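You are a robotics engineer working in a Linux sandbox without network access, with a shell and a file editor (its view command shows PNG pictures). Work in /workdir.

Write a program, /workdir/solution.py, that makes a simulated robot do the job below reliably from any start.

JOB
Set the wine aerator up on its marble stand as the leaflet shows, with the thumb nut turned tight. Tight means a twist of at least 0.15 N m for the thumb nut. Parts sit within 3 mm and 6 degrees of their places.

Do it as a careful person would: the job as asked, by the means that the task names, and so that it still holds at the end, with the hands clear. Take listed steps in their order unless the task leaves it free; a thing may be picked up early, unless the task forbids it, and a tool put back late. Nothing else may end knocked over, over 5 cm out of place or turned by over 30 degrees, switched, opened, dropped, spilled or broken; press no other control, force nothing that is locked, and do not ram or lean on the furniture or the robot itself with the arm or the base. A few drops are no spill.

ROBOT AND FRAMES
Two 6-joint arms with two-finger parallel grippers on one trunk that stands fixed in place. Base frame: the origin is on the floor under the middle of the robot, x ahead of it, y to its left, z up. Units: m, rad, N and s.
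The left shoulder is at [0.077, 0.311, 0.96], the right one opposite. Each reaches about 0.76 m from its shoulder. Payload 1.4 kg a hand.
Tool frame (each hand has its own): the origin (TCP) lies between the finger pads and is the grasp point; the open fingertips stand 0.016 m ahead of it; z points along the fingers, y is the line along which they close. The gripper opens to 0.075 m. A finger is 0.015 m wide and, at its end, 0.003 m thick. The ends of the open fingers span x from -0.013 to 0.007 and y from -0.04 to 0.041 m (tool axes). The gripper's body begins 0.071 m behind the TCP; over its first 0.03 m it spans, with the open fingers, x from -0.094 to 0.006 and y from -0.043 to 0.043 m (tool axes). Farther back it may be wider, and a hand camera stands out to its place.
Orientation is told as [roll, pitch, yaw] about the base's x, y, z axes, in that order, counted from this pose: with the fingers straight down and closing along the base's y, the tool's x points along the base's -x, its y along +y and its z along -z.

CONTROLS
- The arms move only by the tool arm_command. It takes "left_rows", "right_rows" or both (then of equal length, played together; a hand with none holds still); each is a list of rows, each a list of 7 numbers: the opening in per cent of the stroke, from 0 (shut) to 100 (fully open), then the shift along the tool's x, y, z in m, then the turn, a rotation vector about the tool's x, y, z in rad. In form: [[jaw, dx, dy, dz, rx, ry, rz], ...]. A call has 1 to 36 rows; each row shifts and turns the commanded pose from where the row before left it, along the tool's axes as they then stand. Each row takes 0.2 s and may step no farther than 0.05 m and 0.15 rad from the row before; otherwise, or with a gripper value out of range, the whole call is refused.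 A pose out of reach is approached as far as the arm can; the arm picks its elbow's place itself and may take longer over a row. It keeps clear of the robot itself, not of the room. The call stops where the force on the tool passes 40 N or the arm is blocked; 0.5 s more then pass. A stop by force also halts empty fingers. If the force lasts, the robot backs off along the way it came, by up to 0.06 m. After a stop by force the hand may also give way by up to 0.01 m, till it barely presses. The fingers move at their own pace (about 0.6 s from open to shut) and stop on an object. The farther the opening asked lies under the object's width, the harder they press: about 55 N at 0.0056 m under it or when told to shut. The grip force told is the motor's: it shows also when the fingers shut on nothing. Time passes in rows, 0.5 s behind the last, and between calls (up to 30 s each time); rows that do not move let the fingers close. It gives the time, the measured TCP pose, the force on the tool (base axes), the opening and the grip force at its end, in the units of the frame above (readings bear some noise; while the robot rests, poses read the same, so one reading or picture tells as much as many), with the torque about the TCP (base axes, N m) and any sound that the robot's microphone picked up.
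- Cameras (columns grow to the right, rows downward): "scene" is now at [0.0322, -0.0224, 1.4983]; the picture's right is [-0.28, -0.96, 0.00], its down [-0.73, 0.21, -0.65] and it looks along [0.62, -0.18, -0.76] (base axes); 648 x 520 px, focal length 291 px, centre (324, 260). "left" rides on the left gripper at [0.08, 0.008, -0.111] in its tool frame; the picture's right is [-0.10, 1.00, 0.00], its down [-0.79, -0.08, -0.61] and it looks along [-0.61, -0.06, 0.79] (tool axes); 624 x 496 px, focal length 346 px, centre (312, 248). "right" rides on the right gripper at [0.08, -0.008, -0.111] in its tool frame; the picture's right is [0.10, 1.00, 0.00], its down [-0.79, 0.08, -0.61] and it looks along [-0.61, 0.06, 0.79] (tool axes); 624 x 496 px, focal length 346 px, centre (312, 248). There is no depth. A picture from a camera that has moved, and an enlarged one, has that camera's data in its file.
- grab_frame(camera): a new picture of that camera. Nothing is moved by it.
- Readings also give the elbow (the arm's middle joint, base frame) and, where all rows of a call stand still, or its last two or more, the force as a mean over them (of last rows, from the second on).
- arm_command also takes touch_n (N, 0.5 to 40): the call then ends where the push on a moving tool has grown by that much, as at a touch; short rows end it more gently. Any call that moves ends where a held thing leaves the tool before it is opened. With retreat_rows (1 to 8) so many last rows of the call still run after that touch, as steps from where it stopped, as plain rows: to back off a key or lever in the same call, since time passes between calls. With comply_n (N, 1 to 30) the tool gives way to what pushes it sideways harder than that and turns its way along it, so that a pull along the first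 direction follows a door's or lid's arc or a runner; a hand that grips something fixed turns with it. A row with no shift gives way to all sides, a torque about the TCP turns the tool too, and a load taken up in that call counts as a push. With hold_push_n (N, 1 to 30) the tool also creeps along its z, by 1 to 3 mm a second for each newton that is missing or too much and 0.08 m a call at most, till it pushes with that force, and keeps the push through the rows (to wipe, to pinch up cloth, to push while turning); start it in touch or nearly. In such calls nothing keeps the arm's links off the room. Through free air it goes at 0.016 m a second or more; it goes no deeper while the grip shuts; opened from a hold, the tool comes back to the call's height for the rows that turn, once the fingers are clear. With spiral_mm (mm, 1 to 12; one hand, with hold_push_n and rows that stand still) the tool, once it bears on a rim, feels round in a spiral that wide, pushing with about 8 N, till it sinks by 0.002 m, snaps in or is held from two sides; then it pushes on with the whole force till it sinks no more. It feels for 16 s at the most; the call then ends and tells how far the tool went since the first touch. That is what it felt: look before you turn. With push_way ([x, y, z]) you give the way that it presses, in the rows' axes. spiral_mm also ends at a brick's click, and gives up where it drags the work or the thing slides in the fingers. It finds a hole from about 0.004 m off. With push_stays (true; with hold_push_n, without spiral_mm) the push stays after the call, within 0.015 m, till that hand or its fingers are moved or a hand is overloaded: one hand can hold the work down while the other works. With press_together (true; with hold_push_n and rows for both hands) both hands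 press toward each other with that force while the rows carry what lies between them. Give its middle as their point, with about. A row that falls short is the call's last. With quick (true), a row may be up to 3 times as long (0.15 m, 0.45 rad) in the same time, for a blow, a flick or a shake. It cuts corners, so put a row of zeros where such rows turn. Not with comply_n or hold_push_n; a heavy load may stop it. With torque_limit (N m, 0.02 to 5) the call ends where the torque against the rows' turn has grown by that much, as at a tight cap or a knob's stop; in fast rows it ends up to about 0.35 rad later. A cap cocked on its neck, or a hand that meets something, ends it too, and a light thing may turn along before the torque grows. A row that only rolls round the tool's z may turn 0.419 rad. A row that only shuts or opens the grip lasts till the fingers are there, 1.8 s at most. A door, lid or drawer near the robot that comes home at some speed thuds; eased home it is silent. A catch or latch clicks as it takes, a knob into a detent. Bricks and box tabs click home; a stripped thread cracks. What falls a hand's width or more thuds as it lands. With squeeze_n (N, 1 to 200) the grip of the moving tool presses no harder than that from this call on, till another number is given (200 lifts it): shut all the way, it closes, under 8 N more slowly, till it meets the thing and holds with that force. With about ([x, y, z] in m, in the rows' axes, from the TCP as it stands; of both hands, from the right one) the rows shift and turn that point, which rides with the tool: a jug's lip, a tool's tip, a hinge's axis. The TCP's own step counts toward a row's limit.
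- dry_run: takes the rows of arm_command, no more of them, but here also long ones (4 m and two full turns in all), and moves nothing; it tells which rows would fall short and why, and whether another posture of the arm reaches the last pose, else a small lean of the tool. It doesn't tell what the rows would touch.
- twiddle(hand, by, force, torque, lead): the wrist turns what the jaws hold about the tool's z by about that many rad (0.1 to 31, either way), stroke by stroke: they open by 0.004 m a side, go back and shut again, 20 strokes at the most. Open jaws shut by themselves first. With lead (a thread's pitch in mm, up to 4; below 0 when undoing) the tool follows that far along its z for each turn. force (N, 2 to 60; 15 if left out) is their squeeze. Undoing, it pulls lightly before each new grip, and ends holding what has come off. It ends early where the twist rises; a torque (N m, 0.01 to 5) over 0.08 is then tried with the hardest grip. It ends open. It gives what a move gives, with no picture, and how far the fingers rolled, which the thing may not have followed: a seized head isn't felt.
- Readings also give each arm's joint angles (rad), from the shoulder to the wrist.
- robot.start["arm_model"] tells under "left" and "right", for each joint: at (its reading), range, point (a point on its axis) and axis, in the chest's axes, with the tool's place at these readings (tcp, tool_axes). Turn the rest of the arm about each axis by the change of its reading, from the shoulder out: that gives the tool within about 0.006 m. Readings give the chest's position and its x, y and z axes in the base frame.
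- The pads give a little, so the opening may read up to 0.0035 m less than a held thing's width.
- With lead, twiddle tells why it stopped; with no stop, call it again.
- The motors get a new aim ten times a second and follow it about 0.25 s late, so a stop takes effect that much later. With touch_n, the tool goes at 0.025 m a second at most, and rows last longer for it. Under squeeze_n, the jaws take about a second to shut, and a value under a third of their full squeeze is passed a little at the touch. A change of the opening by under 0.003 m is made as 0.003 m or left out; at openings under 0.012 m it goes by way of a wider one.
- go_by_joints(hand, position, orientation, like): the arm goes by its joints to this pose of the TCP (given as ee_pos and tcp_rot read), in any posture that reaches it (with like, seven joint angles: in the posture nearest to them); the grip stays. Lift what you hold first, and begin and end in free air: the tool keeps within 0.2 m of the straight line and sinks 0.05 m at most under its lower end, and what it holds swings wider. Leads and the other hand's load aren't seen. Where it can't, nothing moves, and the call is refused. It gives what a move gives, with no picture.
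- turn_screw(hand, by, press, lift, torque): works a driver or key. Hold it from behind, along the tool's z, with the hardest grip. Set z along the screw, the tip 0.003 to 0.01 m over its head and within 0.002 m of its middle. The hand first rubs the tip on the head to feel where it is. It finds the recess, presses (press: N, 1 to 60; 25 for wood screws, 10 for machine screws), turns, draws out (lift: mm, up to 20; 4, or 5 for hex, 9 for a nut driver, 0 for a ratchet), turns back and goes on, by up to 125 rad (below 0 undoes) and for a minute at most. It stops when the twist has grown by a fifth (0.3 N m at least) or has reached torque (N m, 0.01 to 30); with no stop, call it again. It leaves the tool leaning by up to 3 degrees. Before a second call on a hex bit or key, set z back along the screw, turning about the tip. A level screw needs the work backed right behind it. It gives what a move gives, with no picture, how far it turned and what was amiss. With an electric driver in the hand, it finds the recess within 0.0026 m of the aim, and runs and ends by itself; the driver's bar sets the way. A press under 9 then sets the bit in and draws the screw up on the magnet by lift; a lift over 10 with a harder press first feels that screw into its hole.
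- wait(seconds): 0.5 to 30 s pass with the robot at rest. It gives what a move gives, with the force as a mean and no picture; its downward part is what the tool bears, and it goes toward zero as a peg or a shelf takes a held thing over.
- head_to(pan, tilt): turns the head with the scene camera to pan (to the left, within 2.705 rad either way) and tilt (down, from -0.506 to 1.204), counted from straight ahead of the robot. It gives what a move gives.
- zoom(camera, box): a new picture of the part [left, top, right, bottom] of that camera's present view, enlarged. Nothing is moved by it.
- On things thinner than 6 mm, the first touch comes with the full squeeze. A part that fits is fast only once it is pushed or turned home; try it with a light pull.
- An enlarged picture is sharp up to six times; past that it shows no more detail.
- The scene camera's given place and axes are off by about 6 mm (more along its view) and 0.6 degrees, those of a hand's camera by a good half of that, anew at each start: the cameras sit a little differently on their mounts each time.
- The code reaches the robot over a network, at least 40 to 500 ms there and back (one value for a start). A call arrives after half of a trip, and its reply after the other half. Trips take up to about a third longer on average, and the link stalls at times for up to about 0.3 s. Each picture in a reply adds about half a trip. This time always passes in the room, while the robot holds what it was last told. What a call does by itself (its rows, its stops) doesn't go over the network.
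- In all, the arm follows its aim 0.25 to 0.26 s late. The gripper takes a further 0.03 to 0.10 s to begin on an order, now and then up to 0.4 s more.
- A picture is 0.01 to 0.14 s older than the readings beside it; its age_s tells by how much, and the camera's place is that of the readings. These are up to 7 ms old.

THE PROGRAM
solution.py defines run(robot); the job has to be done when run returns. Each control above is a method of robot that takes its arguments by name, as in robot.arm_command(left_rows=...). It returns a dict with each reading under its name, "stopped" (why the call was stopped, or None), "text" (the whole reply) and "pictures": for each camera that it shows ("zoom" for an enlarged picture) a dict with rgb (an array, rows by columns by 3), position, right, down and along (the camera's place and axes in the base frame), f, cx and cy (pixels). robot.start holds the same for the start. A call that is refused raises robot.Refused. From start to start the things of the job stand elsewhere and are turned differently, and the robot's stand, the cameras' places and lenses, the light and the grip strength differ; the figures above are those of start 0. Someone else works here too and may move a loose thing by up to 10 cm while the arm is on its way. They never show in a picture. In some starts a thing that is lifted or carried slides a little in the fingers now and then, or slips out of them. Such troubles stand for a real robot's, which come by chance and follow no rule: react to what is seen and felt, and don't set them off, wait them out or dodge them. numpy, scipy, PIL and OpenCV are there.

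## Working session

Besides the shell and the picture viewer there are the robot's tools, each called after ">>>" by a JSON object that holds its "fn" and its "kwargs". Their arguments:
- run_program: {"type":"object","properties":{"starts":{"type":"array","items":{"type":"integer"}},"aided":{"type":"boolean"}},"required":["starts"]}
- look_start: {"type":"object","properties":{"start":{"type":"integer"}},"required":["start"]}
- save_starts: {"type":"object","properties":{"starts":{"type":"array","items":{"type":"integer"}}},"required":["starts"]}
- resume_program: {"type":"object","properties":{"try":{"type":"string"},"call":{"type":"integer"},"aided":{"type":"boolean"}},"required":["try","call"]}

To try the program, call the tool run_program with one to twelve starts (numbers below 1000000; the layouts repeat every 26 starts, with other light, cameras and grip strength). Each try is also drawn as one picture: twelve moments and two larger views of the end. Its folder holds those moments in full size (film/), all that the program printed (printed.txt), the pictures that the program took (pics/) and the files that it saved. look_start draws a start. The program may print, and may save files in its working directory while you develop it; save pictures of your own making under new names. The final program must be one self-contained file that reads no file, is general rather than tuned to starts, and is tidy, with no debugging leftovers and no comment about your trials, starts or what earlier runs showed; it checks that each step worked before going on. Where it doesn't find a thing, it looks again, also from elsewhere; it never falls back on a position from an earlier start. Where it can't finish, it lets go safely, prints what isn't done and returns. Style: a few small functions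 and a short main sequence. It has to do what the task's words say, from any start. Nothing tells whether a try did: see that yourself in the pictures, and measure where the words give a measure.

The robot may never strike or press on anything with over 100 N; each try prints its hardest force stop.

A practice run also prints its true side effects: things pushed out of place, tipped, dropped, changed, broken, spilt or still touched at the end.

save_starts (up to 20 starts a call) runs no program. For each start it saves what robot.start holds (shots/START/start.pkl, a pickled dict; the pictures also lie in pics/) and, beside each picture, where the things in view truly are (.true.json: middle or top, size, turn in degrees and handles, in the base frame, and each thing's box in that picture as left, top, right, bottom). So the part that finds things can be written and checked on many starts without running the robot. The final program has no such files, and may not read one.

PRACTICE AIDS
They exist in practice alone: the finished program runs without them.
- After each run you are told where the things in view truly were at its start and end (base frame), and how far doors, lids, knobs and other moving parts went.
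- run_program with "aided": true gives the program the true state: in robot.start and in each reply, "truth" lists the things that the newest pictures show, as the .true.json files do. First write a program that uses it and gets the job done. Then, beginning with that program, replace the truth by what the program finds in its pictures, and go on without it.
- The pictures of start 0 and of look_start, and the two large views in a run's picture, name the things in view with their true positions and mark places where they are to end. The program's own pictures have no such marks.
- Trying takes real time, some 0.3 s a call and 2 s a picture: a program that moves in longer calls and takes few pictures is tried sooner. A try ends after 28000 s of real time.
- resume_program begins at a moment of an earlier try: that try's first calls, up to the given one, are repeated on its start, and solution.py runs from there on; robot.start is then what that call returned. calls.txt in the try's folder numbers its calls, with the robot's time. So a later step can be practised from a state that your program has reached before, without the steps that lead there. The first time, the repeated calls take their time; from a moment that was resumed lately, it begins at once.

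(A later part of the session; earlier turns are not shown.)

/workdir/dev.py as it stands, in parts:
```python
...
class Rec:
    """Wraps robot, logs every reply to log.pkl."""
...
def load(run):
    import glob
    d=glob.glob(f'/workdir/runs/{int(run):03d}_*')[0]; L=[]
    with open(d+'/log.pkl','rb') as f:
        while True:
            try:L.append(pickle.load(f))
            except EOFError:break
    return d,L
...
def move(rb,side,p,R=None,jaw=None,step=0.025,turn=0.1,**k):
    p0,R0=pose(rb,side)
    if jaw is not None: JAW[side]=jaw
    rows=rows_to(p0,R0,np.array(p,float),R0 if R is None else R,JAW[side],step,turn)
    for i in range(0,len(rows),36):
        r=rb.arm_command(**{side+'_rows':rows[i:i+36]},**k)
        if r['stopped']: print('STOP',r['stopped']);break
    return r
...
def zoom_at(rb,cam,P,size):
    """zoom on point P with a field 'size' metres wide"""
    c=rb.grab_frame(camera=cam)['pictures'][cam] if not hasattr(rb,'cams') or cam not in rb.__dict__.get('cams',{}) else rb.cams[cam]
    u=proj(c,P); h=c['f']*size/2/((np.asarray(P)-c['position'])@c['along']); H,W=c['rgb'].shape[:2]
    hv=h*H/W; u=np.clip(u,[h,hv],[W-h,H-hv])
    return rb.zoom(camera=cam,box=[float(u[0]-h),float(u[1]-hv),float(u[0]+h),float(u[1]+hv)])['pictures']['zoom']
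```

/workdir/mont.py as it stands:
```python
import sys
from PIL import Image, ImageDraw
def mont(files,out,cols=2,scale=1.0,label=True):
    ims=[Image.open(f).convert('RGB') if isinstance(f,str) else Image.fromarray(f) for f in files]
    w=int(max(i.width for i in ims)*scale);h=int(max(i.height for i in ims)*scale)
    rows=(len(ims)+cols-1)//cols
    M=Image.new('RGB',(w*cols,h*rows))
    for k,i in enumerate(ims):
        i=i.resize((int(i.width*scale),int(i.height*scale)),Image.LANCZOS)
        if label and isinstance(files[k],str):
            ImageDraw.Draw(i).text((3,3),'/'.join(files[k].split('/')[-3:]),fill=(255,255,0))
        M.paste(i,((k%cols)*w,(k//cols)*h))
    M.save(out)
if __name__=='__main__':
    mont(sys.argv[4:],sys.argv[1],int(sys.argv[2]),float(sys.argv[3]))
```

>>> {"fn": "run_program", "kwargs": {"starts": [0], "aided": true}}

```text
start 0: the program ran to its end; ended at 36 s after 29 calls; force stops 0; side effects: none; picture: runs/004_start0/film.png
truly, at the start (base frame, m): marble aerator stand middle [0.508, -0.005, 0.88], turned -90.0 degrees; drip cup middle [0.413, 0.125, 0.778], turned -90.0 degrees; ring arm middle [0.518, 0.17, 0.779], turned -90.0 degrees; wine aerator middle [0.417, -0.202, 0.819], turned 158.0 degrees; sediment sieve middle [0.519, -0.187, 0.781], turned 6.0 degrees; thumb nut middle [0.372, -0.006, 0.778], turned 147.0 degrees
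truly, at the end (base frame, m): marble aerator stand middle [0.508, -0.005, 0.88], turned -90.0 degrees; drip cup middle [0.413, 0.125, 0.778], turned -90.0 degrees; ring arm middle [0.518, 0.17, 0.779], turned -90.0 degrees; wine aerator middle [0.417, -0.202, 0.819], turned 158.0 degrees; sediment sieve middle [0.519, -0.187, 0.781], turned 6.0 degrees; thumb nut middle [0.372, -0.006, 0.778], turned 147.0 degrees; black work board middle [0.468, 0.0, 0.796], turned -90.0 degrees; middle table drawer middle [0.563, 0.0, 0.639], slid to 0.0 (shut 0.0, open 0.33); aerator leaflet middle [0.678, -0.01, 0.893], turned -90.0 degrees; record brush middle [0.69, 0.3, 0.771], turned -98.0 degrees
truly, parts that move: middle table drawer slides from 0 (shut) to 330 (open) mm: 0 at the start, 0 to 0 on the way, 0 at the end
0.0, 1.667, 1.398, 1.58, -0.574]
right_elbow: [0.092, -0.3208, 1.2231]
chest position: [-0.0001, 0.0, 0.96]
chest axes: [[1.0, 0.0, 0.0], [0.0, 1.0, 0.0], [0.0, 0.0, 1.0]]
head pan, tilt: [0.0, 0.949]
3 left [0.3982, 0.1398, 1.0] [-0.004, -0.784, -0.613] [0.389, -0.126, 0.0, 2.016, 0.482, 1.41, -0.161] [-3.1, 2.4, -0.4]
4 right [0.3975, -0.0905, 1.0002] [0.009, -0.782, 0.777] [0.49, -0.03, 0.0, 1.925, 0.489, 1.361, -0.206] [-5.7, -2.9, -3.6]
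12 right [0.3634, -0.0394, 1.0001] [-0.025, -1.046, 1.504] [0.447, 0.023, 0.0, 1.976, 0.415, 0.735, -0.71] [-5.3, 0.1, -1.0]
14 right [0.3504, -0.2496, 1.0005] [0.005, -0.354, 0.358] [0.159, -0.068, 0.0, 1.81, 1.054, 1.497, -0.188] [-1.6, 0.4, -0.3]
15 left [0.4291, 0.1799, 0.8606] [-0.002, -0.52, -0.35] [0.309, 0.258, 0.0, 2.068, 0.297, 1.55, -0.037] [-6.0, 0.6, 0.7]
22 right [0.3276, -0.2106, 0.9193] [-0.002, -0.597, 0.178] [0.361, -0.298, 0.0, 2.386, 0.466, 1.676, 0.152] [4.1, 0.6, 1.1]
26 right [0.3297, -0.0305, 0.8203] [-0.005, -0.524, 0.523] [0.822, 0.333, 0.0, 2.157, 0.147, 1.724, 0.26] [-0.9, -0.3, 3.2]
```

```bash
cd /workdir; ls runs/004_start0/pics/*.png | xargs -n1 basename | tr '\n' ' '; P=runs/004_start0/pics; python3 mont.py tmp/a.png 3 0.8 $P/005_scene.png $P/007_zoom.png $P/008_left.png $P/009_zoom.png $P/010_right.png $P/011_zoom.png
```

```text
000_left.png 000_right.png 000_scene.png 002_scene.png 006_scene.png 007_scene.png 008_zoom.png 009_left.png 010_zoom.png 011_right.png 012_zoom.png 015_right.png 019_left.png 020_zoom.png 021_scene.png 022_zoom.png 027_right.png 028_zoom.png 032_right.png 033_zoom.png 034_zoom.png Traceback (most recent call last):
  File "/workdir/mont.py", line 15, in <module>
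    mont(sys.argv[4:],sys.argv[1],int(sys.argv[2]),float(sys.argv[3]))
    ~~~~^^^^^^^^^^^^^^^^^^^^^^^^^^^^^^^^^^^^^^^^^^^^^^^^^^^^^^^^^^^^^^
  File "/workdir/mont.py", line 4, in mont
    ims=[Image.open(f).convert('RGB') if isinstance(f,str) else Image.fromarray(f) for f in files]
         ~~~~~~~~~~^^^
    fp = builtins.open(filename, "rb")
FileNotFoundError: [Errno 2] No such file or directory: 'runs/004_start0/pics/005_scene.png'
```

```bash
cd /workdir; df -h . | tail -1; P=runs/004_start0/pics; python3 mont.py tmp/a.png 3 0.8 $P/006_scene.png $P/008_zoom.png $P/009_left.png $P/010_zoom.png $P/011_right.png $P/012_zoom.png;  python3 mont.py tmp/b.png 3 0.8 $P/015_right.png $P/019_left.png $P/020_zoom.png $P/022_zoom.png $P/027_right.png $P/028_zoom.png $P/032_right.png $P/033_zoom.png $P/034_zoom.png
```

```text
/dev/vda        252G  1.4G   80G   2% /
```

View /workdir/tmp/a.png

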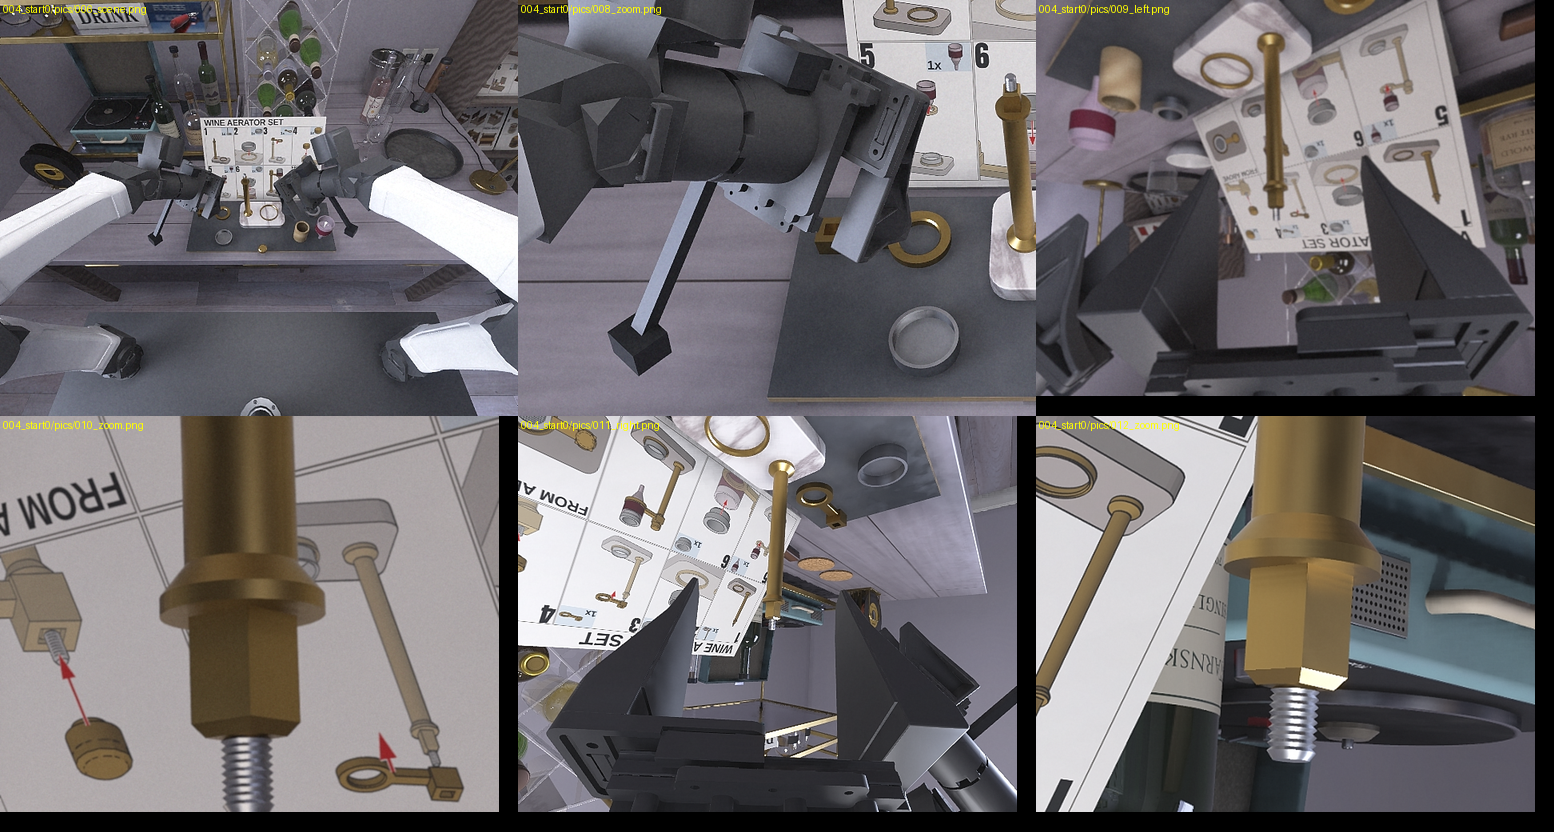

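View /workdir/tmp/b.png

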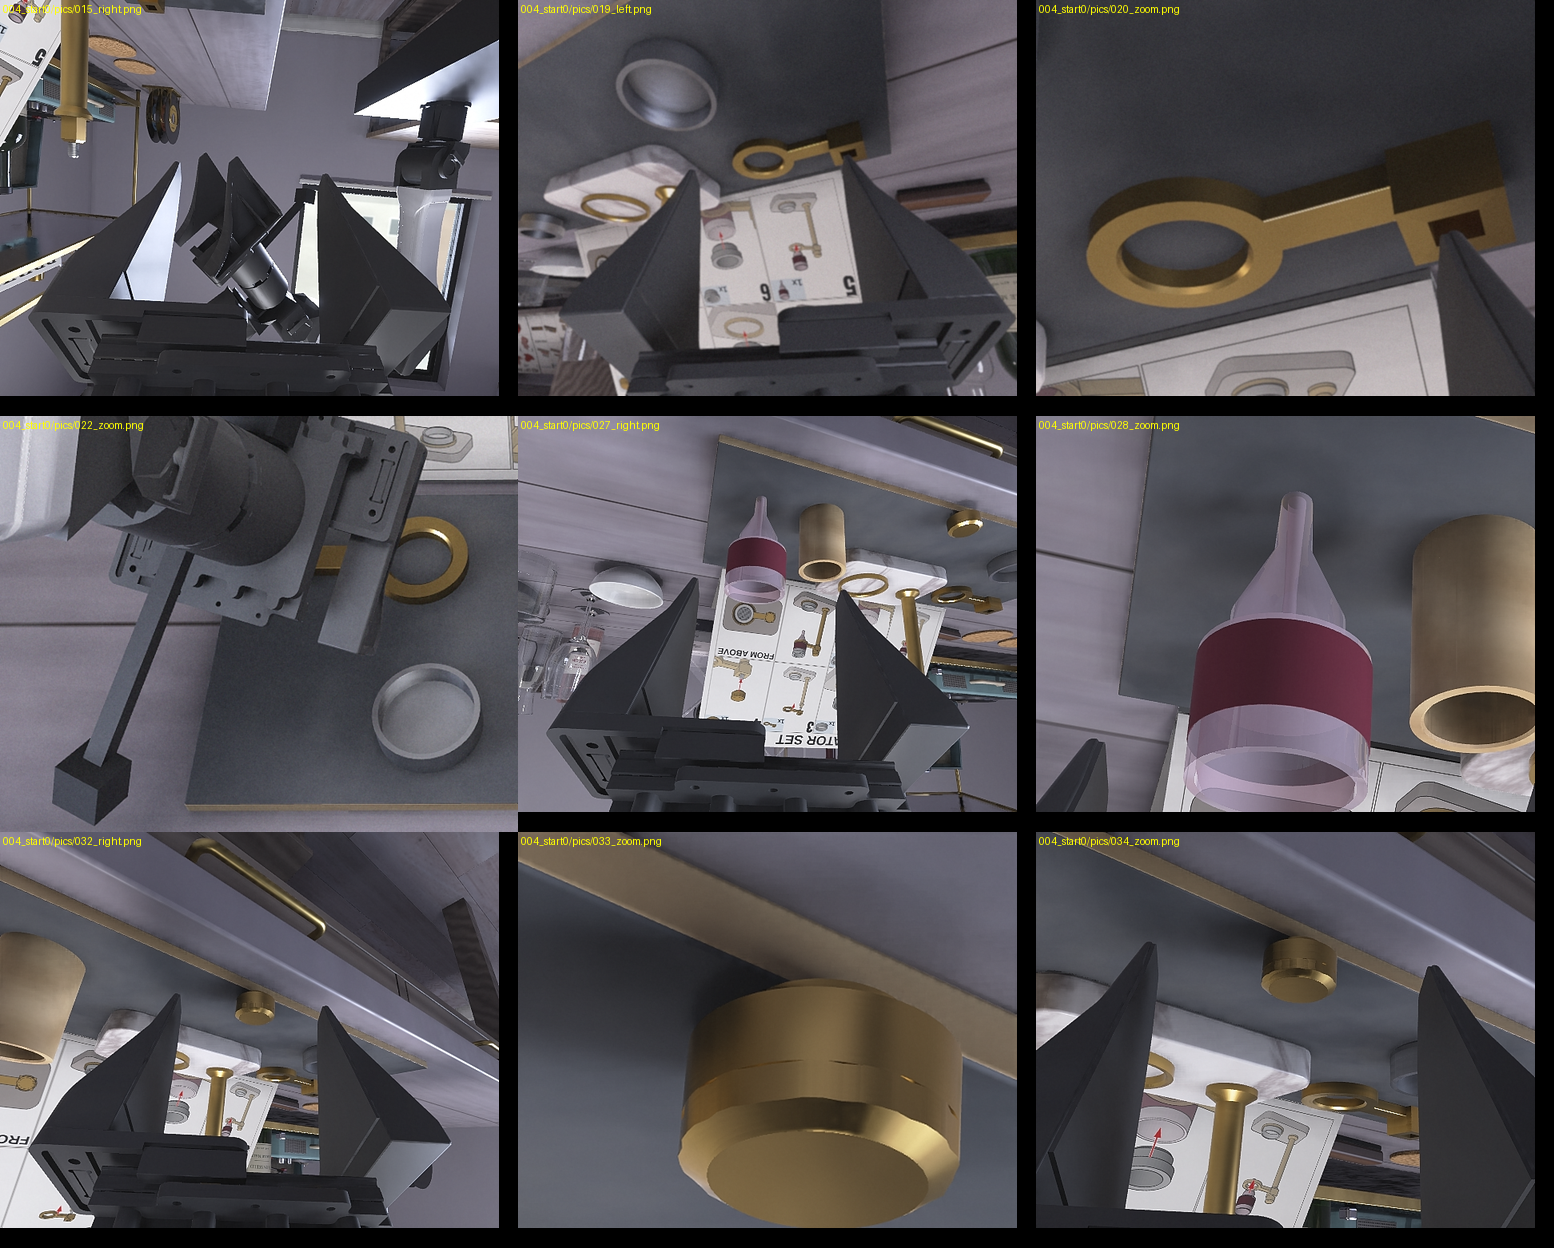

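```bash
cd /workdir; cat >> dev.py <<'EOF'
def pics(run):
    """list of pictures (with rgb, tag, state, truth) of a run, in order"""
    import glob,cv2,os
    d,L=load(run); F=sorted(glob.glob(d+'/pics/*.png')); out=[]
    first={os.path.basename(f)[4:-4]:f for f in F if os.path.basename(f).startswith('000_')}
    rest=[f for f in F if not os.path.basename(f).startswith('000_')]
    rest.sort(key=lambda f:int(os.path.basename(f).split('_')[0]))
    need=sum(len(e['pictures']) for e in L[1:]); rest=rest[len(rest)-need:] if len(rest)>need else rest
    k=0
    for e in L:
        for name,c in e['pictures'].items():
            if e['call']=='start':
                if name not in first: continue
                f=first[name]
            else: f=rest[k];k+=1
            c=dict(c);c['file']=f;c['cam']=e['args'].get('camera',name);c['state']=e['state'];c['tag']=e['tag'];c['truth']=e.get('truth');c['id']=int(os.path.basename(f).split('_')[0])
            c['rgb']=cv2.imread(f)[:,:,::-1].copy();out.append(c)
    return out
EOF
cat > geo.py <<'EOF'
import numpy as np, cv2
from scipy.spatial.transform import Rotation
def unit(v): return v/(np.linalg.norm(v,axis=-1,keepdims=True)+1e-12)
def frame(p=(0,0,0),R=None):
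    T=np.eye(4);T[:3,3]=p
    if R is not None:T[:3,:3]=R
    return T
def turn(v): return Rotation.from_rotvec(np.asarray(v,float)).as_matrix()
def carry(T,P): return np.asarray(P)@T[:3,:3].T+T[:3,3]
inv=np.linalg.inv
def sweep(profile,at=0.,half=(0,0),sides=64):
    a=(np.arange(sides)+.5)*2*np.pi/sides; n=np.c_[np.cos(a),np.sin(a)]
    r,z=np.array(profile,float).T
    xy=(np.sign(n)*half+[at,0])[:,None]+n[:,None]*r[None,:,None]/np.cos(np.pi/sides)
    return np.dstack([xy,np.tile(z,(sides,1))])/1000
class Shape:
    def __init__(s,*grids,step=0.0015):
        Q=[];N=[];E=[]
        for gi,V in enumerate(grids):
            W=np.roll(V,-1,0)
            q=np.stack([V[:,:-1],W[:,:-1],W[:,1:],V[:,1:]],2)
            n=unit(np.cross(q[:,:,2]-q[:,:,0],q[:,:,3]-q[:,:,1]))
            Q.append(q.reshape(-1,4,3));N.append(n.reshape(-1,3))
            up=np.zeros_like(n[:,:1]);up[...,2]=1
            if np.allclose(V[:,0],V[:,-1]):
                m=np.concatenate([n[:,-1:],n],1);V1,W1=V[:,:-1],W[:,:-1]
            else:
                m=np.concatenate([-up,n,up],1);V1,W1=V,W
                for j,sg in((0,-1),(-1,1)):
                    c=np.broadcast_to(V[:,j].mean(0),V[:,j].shape)
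                    t=np.stack([c,V[:,j],W[:,j],(W[:,j]+c)/2],1)
                    Q.append(t if sg>0 else t[:,::-1]);N.append(sg*up[:,0])
            lab=lambda A,o:np.broadcast_to((gi*100+o+np.arange(A.shape[1]))[None,:,None],A.shape)
            E.append(np.stack([V1,W1,m[:,:-1],m[:,1:],lab(V1,0)],2).reshape(-1,5,3))
            E.append(np.stack([V[:,:-1],V[:,1:],np.roll(n,1,0),n,lab(n,50)],2).reshape(-1,5,3))
        s.quads=np.concatenate(Q);s.normals=np.concatenate(N);E=np.concatenate(E)
        L=np.linalg.norm(E[:,1]-E[:,0],axis=1)
        s.count=np.ceil(L/step-1e-6).astype(int) if np.isscalar(step) else step
        i=np.repeat(np.arange(len(E)),s.count)
        t=(np.arange(len(i))-np.repeat(np.cumsum(s.count)-s.count,s.count)+.5)/s.count[i]
        E=E[i];s.P=E[:,0]+t[:,None]*(E[:,1]-E[:,0]);s.t=unit(E[:,1]-E[:,0]);s.n1=E[:,2];s.n2=E[:,3]
        s.len=(L/np.maximum(s.count,1))[i];s.lab=E[:,4,0].astype(int)
        s.crease=(s.n1*s.n2).sum(1)<0.9
class View:
    def __init__(s,c):
        s.rgb=c['rgb'];s.f=c['f'];s.c=np.array([c['cx'],c['cy']])-.5
        s.T=frame(c['position'],Rotation.from_matrix(np.c_[c['right'],c['down'],c['along']]).as_matrix())
        s.size=np.array(s.rgb.shape[1::-1]);s.meta=c
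    def pixel(s,Pc): return s.c+s.f*Pc[...,:2]/np.maximum(Pc[...,2:],1e-3)
    def project(s,P): return s.pixel(carry(inv(s.T),P))
def hidden(Pc,bodies):
    """Pc camera-frame points; bodies (shape, pose in camera frame)"""
    out=np.zeros(len(Pc),bool);u=(Pc[:,:2]/Pc[:,2:]).astype(np.float32)
    for sh,T in bodies:
        eye=inv(T)[:3,3]
        front=((eye-sh.quads[:,0])*sh.normals).sum(1)>0
        q=carry(T,sh.quads[front]);n=sh.normals[front]@T[:3,:3].T
        ok=q[:,:,2].min(1)>0.01;q=q[ok];n=n[ok]
        if not len(q):continue
        w=(q[...,:2]/q[...,2:]).astype(np.float32);lo=w.min(1);hi=w.max(1)
        k=np.flatnonzero(((u>=lo.min(0))&(u<=hi.max(0))).all(1)&~out)
        x,y=u[k,:1],u[k,1:]
        i,j=np.nonzero((x>=lo[:,0])&(x<=hi[:,0])&(y>=lo[:,1])&(y<=hi[:,1]));i=k[i]
        e=np.roll(w,-1,1)[j]-w[j];d=u[i,None]-w[j]
        inside=(e[...,0]*d[...,1]-e[...,1]*d[...,0]<=1e-12).all(1)
        behind=((Pc[i]-q[j,0])*n[j]).sum(1)<-5e-5
        out[i[inside&behind]]=True
    return out
def visible(view,sh,T,others=(),limit=None):
    C=inv(view.T)@T;eye=inv(C)[:3,3];d=eye-sh.P
    a=(d*sh.n1).sum(1)>0;b=(d*sh.n2).sum(1)>0
    k=np.flatnonzero((a!=b)|(a&sh.crease));Pc=carry(C,sh.P[k]);u=view.pixel(Pc)
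    ok=(Pc[:,2]>0.02)&((u>3)&(u<view.size-4)).all(1);k=k[ok];Pc=Pc[ok]
    k=k[~hidden(Pc,[(sh,C)]+[(o,inv(view.T)@To) for o,To in others])]
    return k,(a!=b)[k]
def overlay(view,bodies,scale=1,occ=()):
    im=cv2.resize(view.rgb,None,fx=scale,fy=scale,interpolation=cv2.INTER_CUBIC)
    for n,(sh,T) in enumerate(bodies):
        k,sil=visible(view,sh,T,[b for m,b in enumerate(bodies) if m!=n]+list(occ))
        for u,s_ in zip((view.project(carry(T,sh.P[k]))+.5)*scale-.5,sil):
            cv2.circle(im,tuple(int(x) for x in np.round(u*16)),12,(0,255,0) if s_ else (0,255,255),-1,cv2.LINE_AA,4)
    return im
EOF
cat > models.py <<'EOF'
from geo import *
D0=dict(bx=80,by=52,br=18,bh=18,bc=1.,px=-48,pr=7,fr=14,fh=1.5,fz=6,cz=192,cr=10,ch=2.5,cc=3,pw=5,pz=211,pc=1.5,pd=1.,sr=3,sz=221,sx=27,so=33,si=29.5,sh=5,sc=1,
 cup_r=28.5,cup_i=25.5,cup_h=18,cup_f=3,
 L=75,aw=13,ah=20,hw=5.5,bw=7,bt=8,ro=28,ri=18.5,rc=2,
 n_r=14,n_b=10,n_z=4,n_h=18,n_c=2.5,n_d=2.5,
 s_r=26.5,s_l=22,s_z=14,s_h=24,s_i=19.5,s_f=3,s_c=1.5,
 a_s=5.5,a_z1=20,a_n=17,a_z2=46,a_z3=55,a_r=26,a_b0=57,a_b1=83,a_h=100,a_i=23,a_g=25.7,
 h_r=22,h_i=18,h_h=63)
def grids(name,d):
    g=type('D',(),d)
    if name=='stand': return [
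        sweep([(g.br,0),(g.br,g.bh-g.bc),(g.br-g.bc,g.bh)],0,(g.bx-g.br,g.by-g.br),32),
        sweep([(g.fr,g.bh),(g.fr,g.bh+g.fh),(g.pr,g.bh+g.fz),(g.pr,g.cz-g.ch-g.cc),(g.cr,g.cz-g.ch),(g.cr,g.cz)],g.px),
        sweep([(g.pw,g.cz),(g.pw,g.pz-g.pc),(g.pw-g.pd,g.pz)],g.px,sides=4),
        sweep([(g.sr,g.pz),(g.sr,g.sz-.8),(g.sr-.8,g.sz)],g.px,sides=32),
        sweep([(g.so,g.bh),(g.so,g.bh+g.sh),(g.si+g.sc,g.bh+g.sh),(g.si,g.bh+g.sh-g.sc),(g.si,g.bh)]+[(g.so,g.bh)],g.sx)]
    if name=='cup': return [sweep([(g.cup_r,0),(g.cup_r,g.cup_h),(g.cup_i,g.cup_h),(g.cup_i,g.cup_f)])]
    if name=='arm': return [
        sweep([(g.aw,0),(g.aw,g.ah),(g.hw,g.ah),(g.hw,0),(g.aw,0)],sides=4),
        sweep([(g.bw,0),(g.bw,g.bt)],(g.aw+g.L-g.ro+1)/2,((g.L-g.ro+1-g.aw)/2-g.bw,0),4),
        sweep([(g.ro,0),(g.ro,g.bt),(g.ri+g.rc,g.bt),(g.ri,g.bt-g.rc),(g.ri,0),(g.ro,0)],g.L)]
    if name=='nut': return [sweep([(g.n_b,0),(g.n_b,g.n_z),(g.n_r,g.n_z),(g.n_r,g.n_h-g.n_c),(g.n_r-g.n_d,g.n_h)])]
    if name=='sieve': return [sweep([(g.s_l-g.s_c,0),(g.s_l,g.s_c),(g.s_l,g.s_z),(g.s_r,g.s_z),(g.s_r,g.s_h),(g.s_i,g.s_h),(g.s_i,g.s_f)])]
    if name=='aerator': return [sweep([(g.a_s,0),(g.a_s,g.a_z1),(g.a_n,g.a_z2),(g.a_n,g.a_z3),(g.a_g,g.a_z3),(g.a_g,g.a_h),(g.a_i,g.a_h),(g.a_i,g.a_b0+3)]),
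        sweep([(g.a_g,g.a_b0),(g.a_r,g.a_b0),(g.a_r,g.a_b1),(g.a_g,g.a_b1),(g.a_g,g.a_b0)])]
    if name=='holder': return [sweep([(g.h_r,0),(g.h_r,g.h_h),(g.h_i,g.h_h),(g.h_i,3)])]
NAMES={'marble aerator stand':'stand','drip cup':'cup','ring arm':'arm','wine aerator':'aerator','sediment sieve':'sieve','thumb nut':'nut'}
def truth_poses(truth,d=D0):
    out={}
    for t in truth:
        if t['name'] in NAMES:
            n=NAMES[t['name']];R=turn([0,0,np.radians(t['yaw'])]);p=np.array(t['centre'],float);p[2]-=t['size'][2]/2
            if n=='arm':p-=R[:,0]*(d['L']+d['ro']-d['aw'])/2000
            out[n]=frame(p,R)
    return out
EOF
python3 - <<'EOF'
from dev import *; from models import *; from mont import mont
P=pics(1); tr=truth_poses(P[0]['truth'])
S={n:Shape(*grids(n,D0)) for n in tr}
import time
ims=[]
for c in P:
    if c['id'] in (4,7,8,9):
        t=time.time();ims.append(overlay(View(c),[(S[n],tr[n]) for n in tr]));print(time.time()-t)
mont(ims,'tmp/a.png',2)
EOF
```

```text
Traceback (most recent call last):
  File "<stdin>", line 2, in <module>
  File "/workdir/dev.py", line 55, in pics
    d,L=load(run); F=sorted(glob.glob(d+'/pics/*.png')); out=[]
        ~~~~^^^^^
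  File "/workdir/dev.py", line 24, in load
    with open(d+'/log.pkl','rb') as f:
         ~~~~^^^^^^^^^^^^^^^^^^^
FileNotFoundError: [Errno 2] No such file or directory: '/workdir/runs/001_start0/log.pkl'
```

```bash
cd /workdir; cat >> dev.py <<'EOF'
def rawpic(f):
    import json,cv2
    c={k:np.array(v) if isinstance(v,list) else v for k,v in json.load(open(f[:-4]+'.json')).items()}
    c['rgb']=cv2.imread(f)[:,:,::-1].copy();c['file']=f;return c
EOF
python3 - <<'EOF'
from dev import *; from models import *; from mont import mont
import json
tr=truth_poses(json.load(open('shots/0/pics/000_scene.true.json'))['things'])
S={n:Shape(*grids(n,D0)) for n in tr}
import time
ims=[]
for i in (4,7,8,9):
    c=rawpic(f'runs/001_start0/pics/00{i}_zoom.png')
    t=time.time();ims.append(overlay(View(c),[(S[n],tr[n]) for n in tr]));print(time.time()-t)
mont(ims,'tmp/a.png',2)
EOF
```

```text
0.02662801742553711
0.035201072692871094
0.023085355758666992
0.037346601486206055
```

View /workdir/tmp/a.png

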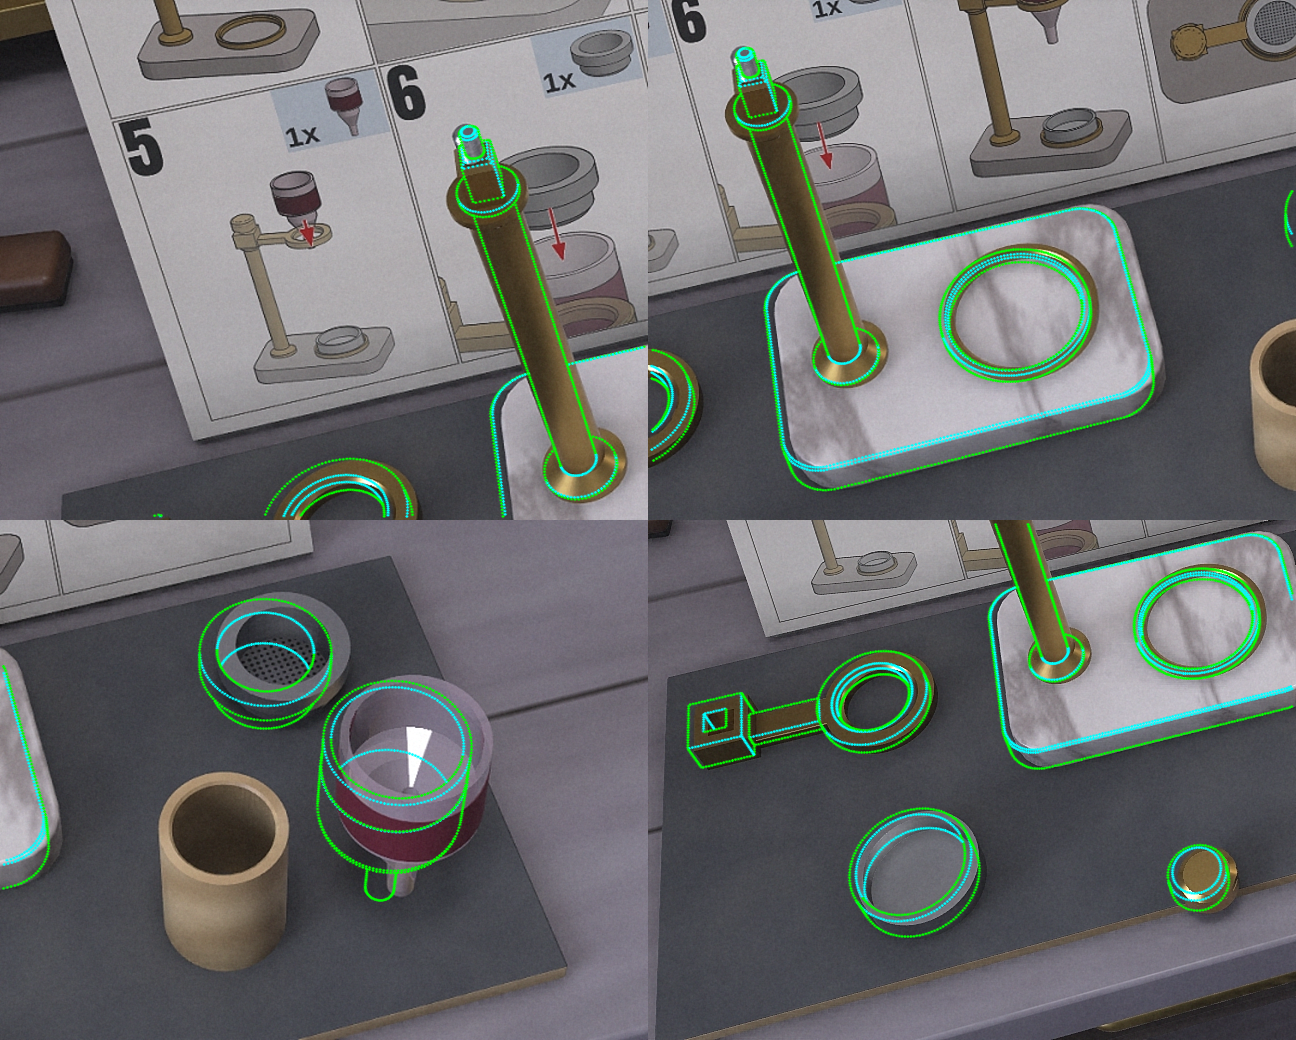

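```bash
cd /workdir; ls
cat > solution.py <<'EOF'
import sys; sys.path.insert(0,'/workdir')
from dev import *
class C: pass
def run(robot):
    rb=Rec(robot)
    rb.head_to(pan=0.0,tilt=0.95)
    rb.__dict__['cams']={}
    def look(cam,targets):
        rb.cams[cam]=rb.grab_frame(camera=cam)['pictures'][cam]
        for P,s in targets: zoom_at(rb,cam,P,s)
    top=[0.508,0.043,0.972]; seat=[0.508,-0.005,0.787]; cup=[0.413,0.125,0.778]; arm=[0.518,0.17,0.779]; aer=[0.417,-0.202,0.819]; sv=[0.519,-0.187,0.781]; nut=[0.372,-0.006,0.778]
    look('scene',[(top,0.2),(seat,0.26),([0.47,0.12,0.78],0.28),([0.46,-0.18,0.8],0.28),([0.42,0.0,0.78],0.28)])
    def camto(side,target,dist,yaw,tilt,off=0.25):
        R=T(yaw,tilt); cam=np.array([0.08,0,-0.111]); a=0.657-off
        d=R@np.array([-np.sin(a),0,np.cos(a)])
        move(rb,side,np.array(target)-d*dist-R@cam,R)
    camto('right',top,0.19,40,50); look('right',[(top,0.09),([0.508,0.02,0.8],0.18)])
    camto('right',top,0.19,75,60); look('right',[(top,0.09)])
    camto('right',top,0.19,20,35); look('right',[(top,0.09),([0.508,0.02,0.8],0.18)])
    camto('right',seat,0.26,35,15); look('right',[(seat,0.2),([0.508,-0.03,0.79],0.1)])
    move(rb,'right',[0.42,-0.15,0.95],T(30,15))
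    camto('right',sv,0.24,-10,15); look('right',[(sv,0.09)])
    move(rb,'right',[0.36,-0.2,0.95],T(0,30))
    camto('right',aer,0.2,0,45); look('right',[(aer,0.16)])
    camto('right',aer,0.22,30,62); look('right',[(aer,0.16)])
    move(rb,'right',[0.30,-0.2,0.92],T(30,30))
    camto('right',nut,0.2,40,15); look('right',[(nut,0.06)])
    camto('right',nut,0.2,20,48); look('right',[(nut,0.06)])
    move(rb,'right',[0.28,-0.1,0.92],T(30,30))
    move(rb,'right',[0.25,-0.3,1.0],T(30,10))
    camto('left',top,0.19,-30,50); look('left',[(top,0.09)])
    move(rb,'left',[0.36,0.2,0.95],T(-30,20))
    camto('left',arm,0.24,-30,5); look('left',[(arm,0.15),([0.518,0.215,0.78],0.06)])
    camto('left',arm,0.22,-10,38); look('left',[(arm,0.15),([0.518,0.215,0.78],0.06)])
    camto('left',cup,0.22,-30,5); look('left',[(cup,0.09)])
    camto('left',cup,0.2,-30,38); look('left',[(cup,0.09),([0.508,0.02,0.8],0.18)])
EOF
```

```text
__pycache__
dev.py
geo.py
kin.py
models.py
mont.py
pics
runs
shots
solution.py
start0
tmp
```

>>> {"fn": "run_program", "kwargs": {"starts": [0], "aided": true}}

```text
start 0: the program ran to its end; ended at 72 s after 61 calls; force stops 0; side effects: none; picture: runs/005_start0/film.png
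truly, at the start (base frame, m): marble aerator stand middle [0.508, -0.005, 0.88], turned -90.0 degrees; drip cup middle [0.413, 0.125, 0.778], turned -90.0 degrees; ring arm middle [0.518, 0.17, 0.779], turned -90.0 degrees; wine aerator middle [0.417, -0.202, 0.819], turned 158.0 degrees; sediment sieve middle [0.519, -0.187, 0.781], turned 6.0 degrees; thumb nut middle [0.372, -0.006, 0.778], turned 147.0 degrees
truly, at the end (base frame, m): marble aerator stand middle [0.508, -0.005, 0.88], turned -90.0 degrees; drip cup middle [0.413, 0.125, 0.778], turned -90.0 degrees; ring arm middle [0.518, 0.17, 0.779], turned -90.0 degrees; wine aerator middle [0.417, -0.202, 0.819], turned 158.0 degrees; sediment sieve middle [0.519, -0.187, 0.781], turned 6.0 degrees; thumb nut middle [0.372, -0.006, 0.778], turned 147.0 degrees; black work board middle [0.468, 0.0, 0.796], turned -90.0 degrees; middle table drawer middle [0.563, 0.0, 0.639], slid to 0.0 (shut 0.0, open 0.33); aerator leaflet middle [0.678, -0.01, 0.893], turned -90.0 degrees; record brush middle [0.69, 0.3, 0.771], turned -98.0 degrees; coaster middle [0.69, 0.44, 0.763], turned -80.0 degrees
truly, parts that move: middle table drawer slides from 0 (shut) to 330 (open) mm: 0 at the start, 0 to 0 on the way, 0 at the end
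```

```bash
cd /workdir; python3 - <<'EOF'
from dev import *; from mont import mont
P=pics(5)
Z=[c for c in P if 'zoom' in c['file'] and c['cam']!='scene']
print([(c['id'],c['cam'],round(c['f'])) for c in Z])
mont([c['file'] for c in Z],'tmp/a.png',5,0.55)
EOF
```

```text
[(11, 'right', 1285), (12, 'right', 615), (15, 'right', 1275), (19, 'right', 1281), (20, 'right', 789), (23, 'right', 790), (24, 'right', 1491), (29, 'right', 1631), (34, 'right', 756), (38, 'right', 836), (43, 'right', 2003), (46, 'right', 2043), (53, 'left', 1296), (58, 'left', 973), (59, 'left', 2240), (62, 'left', 899), (63, 'left', 2135), (67, 'left', 1476), (71, 'left', 1368), (72, 'left', 1124)]
```

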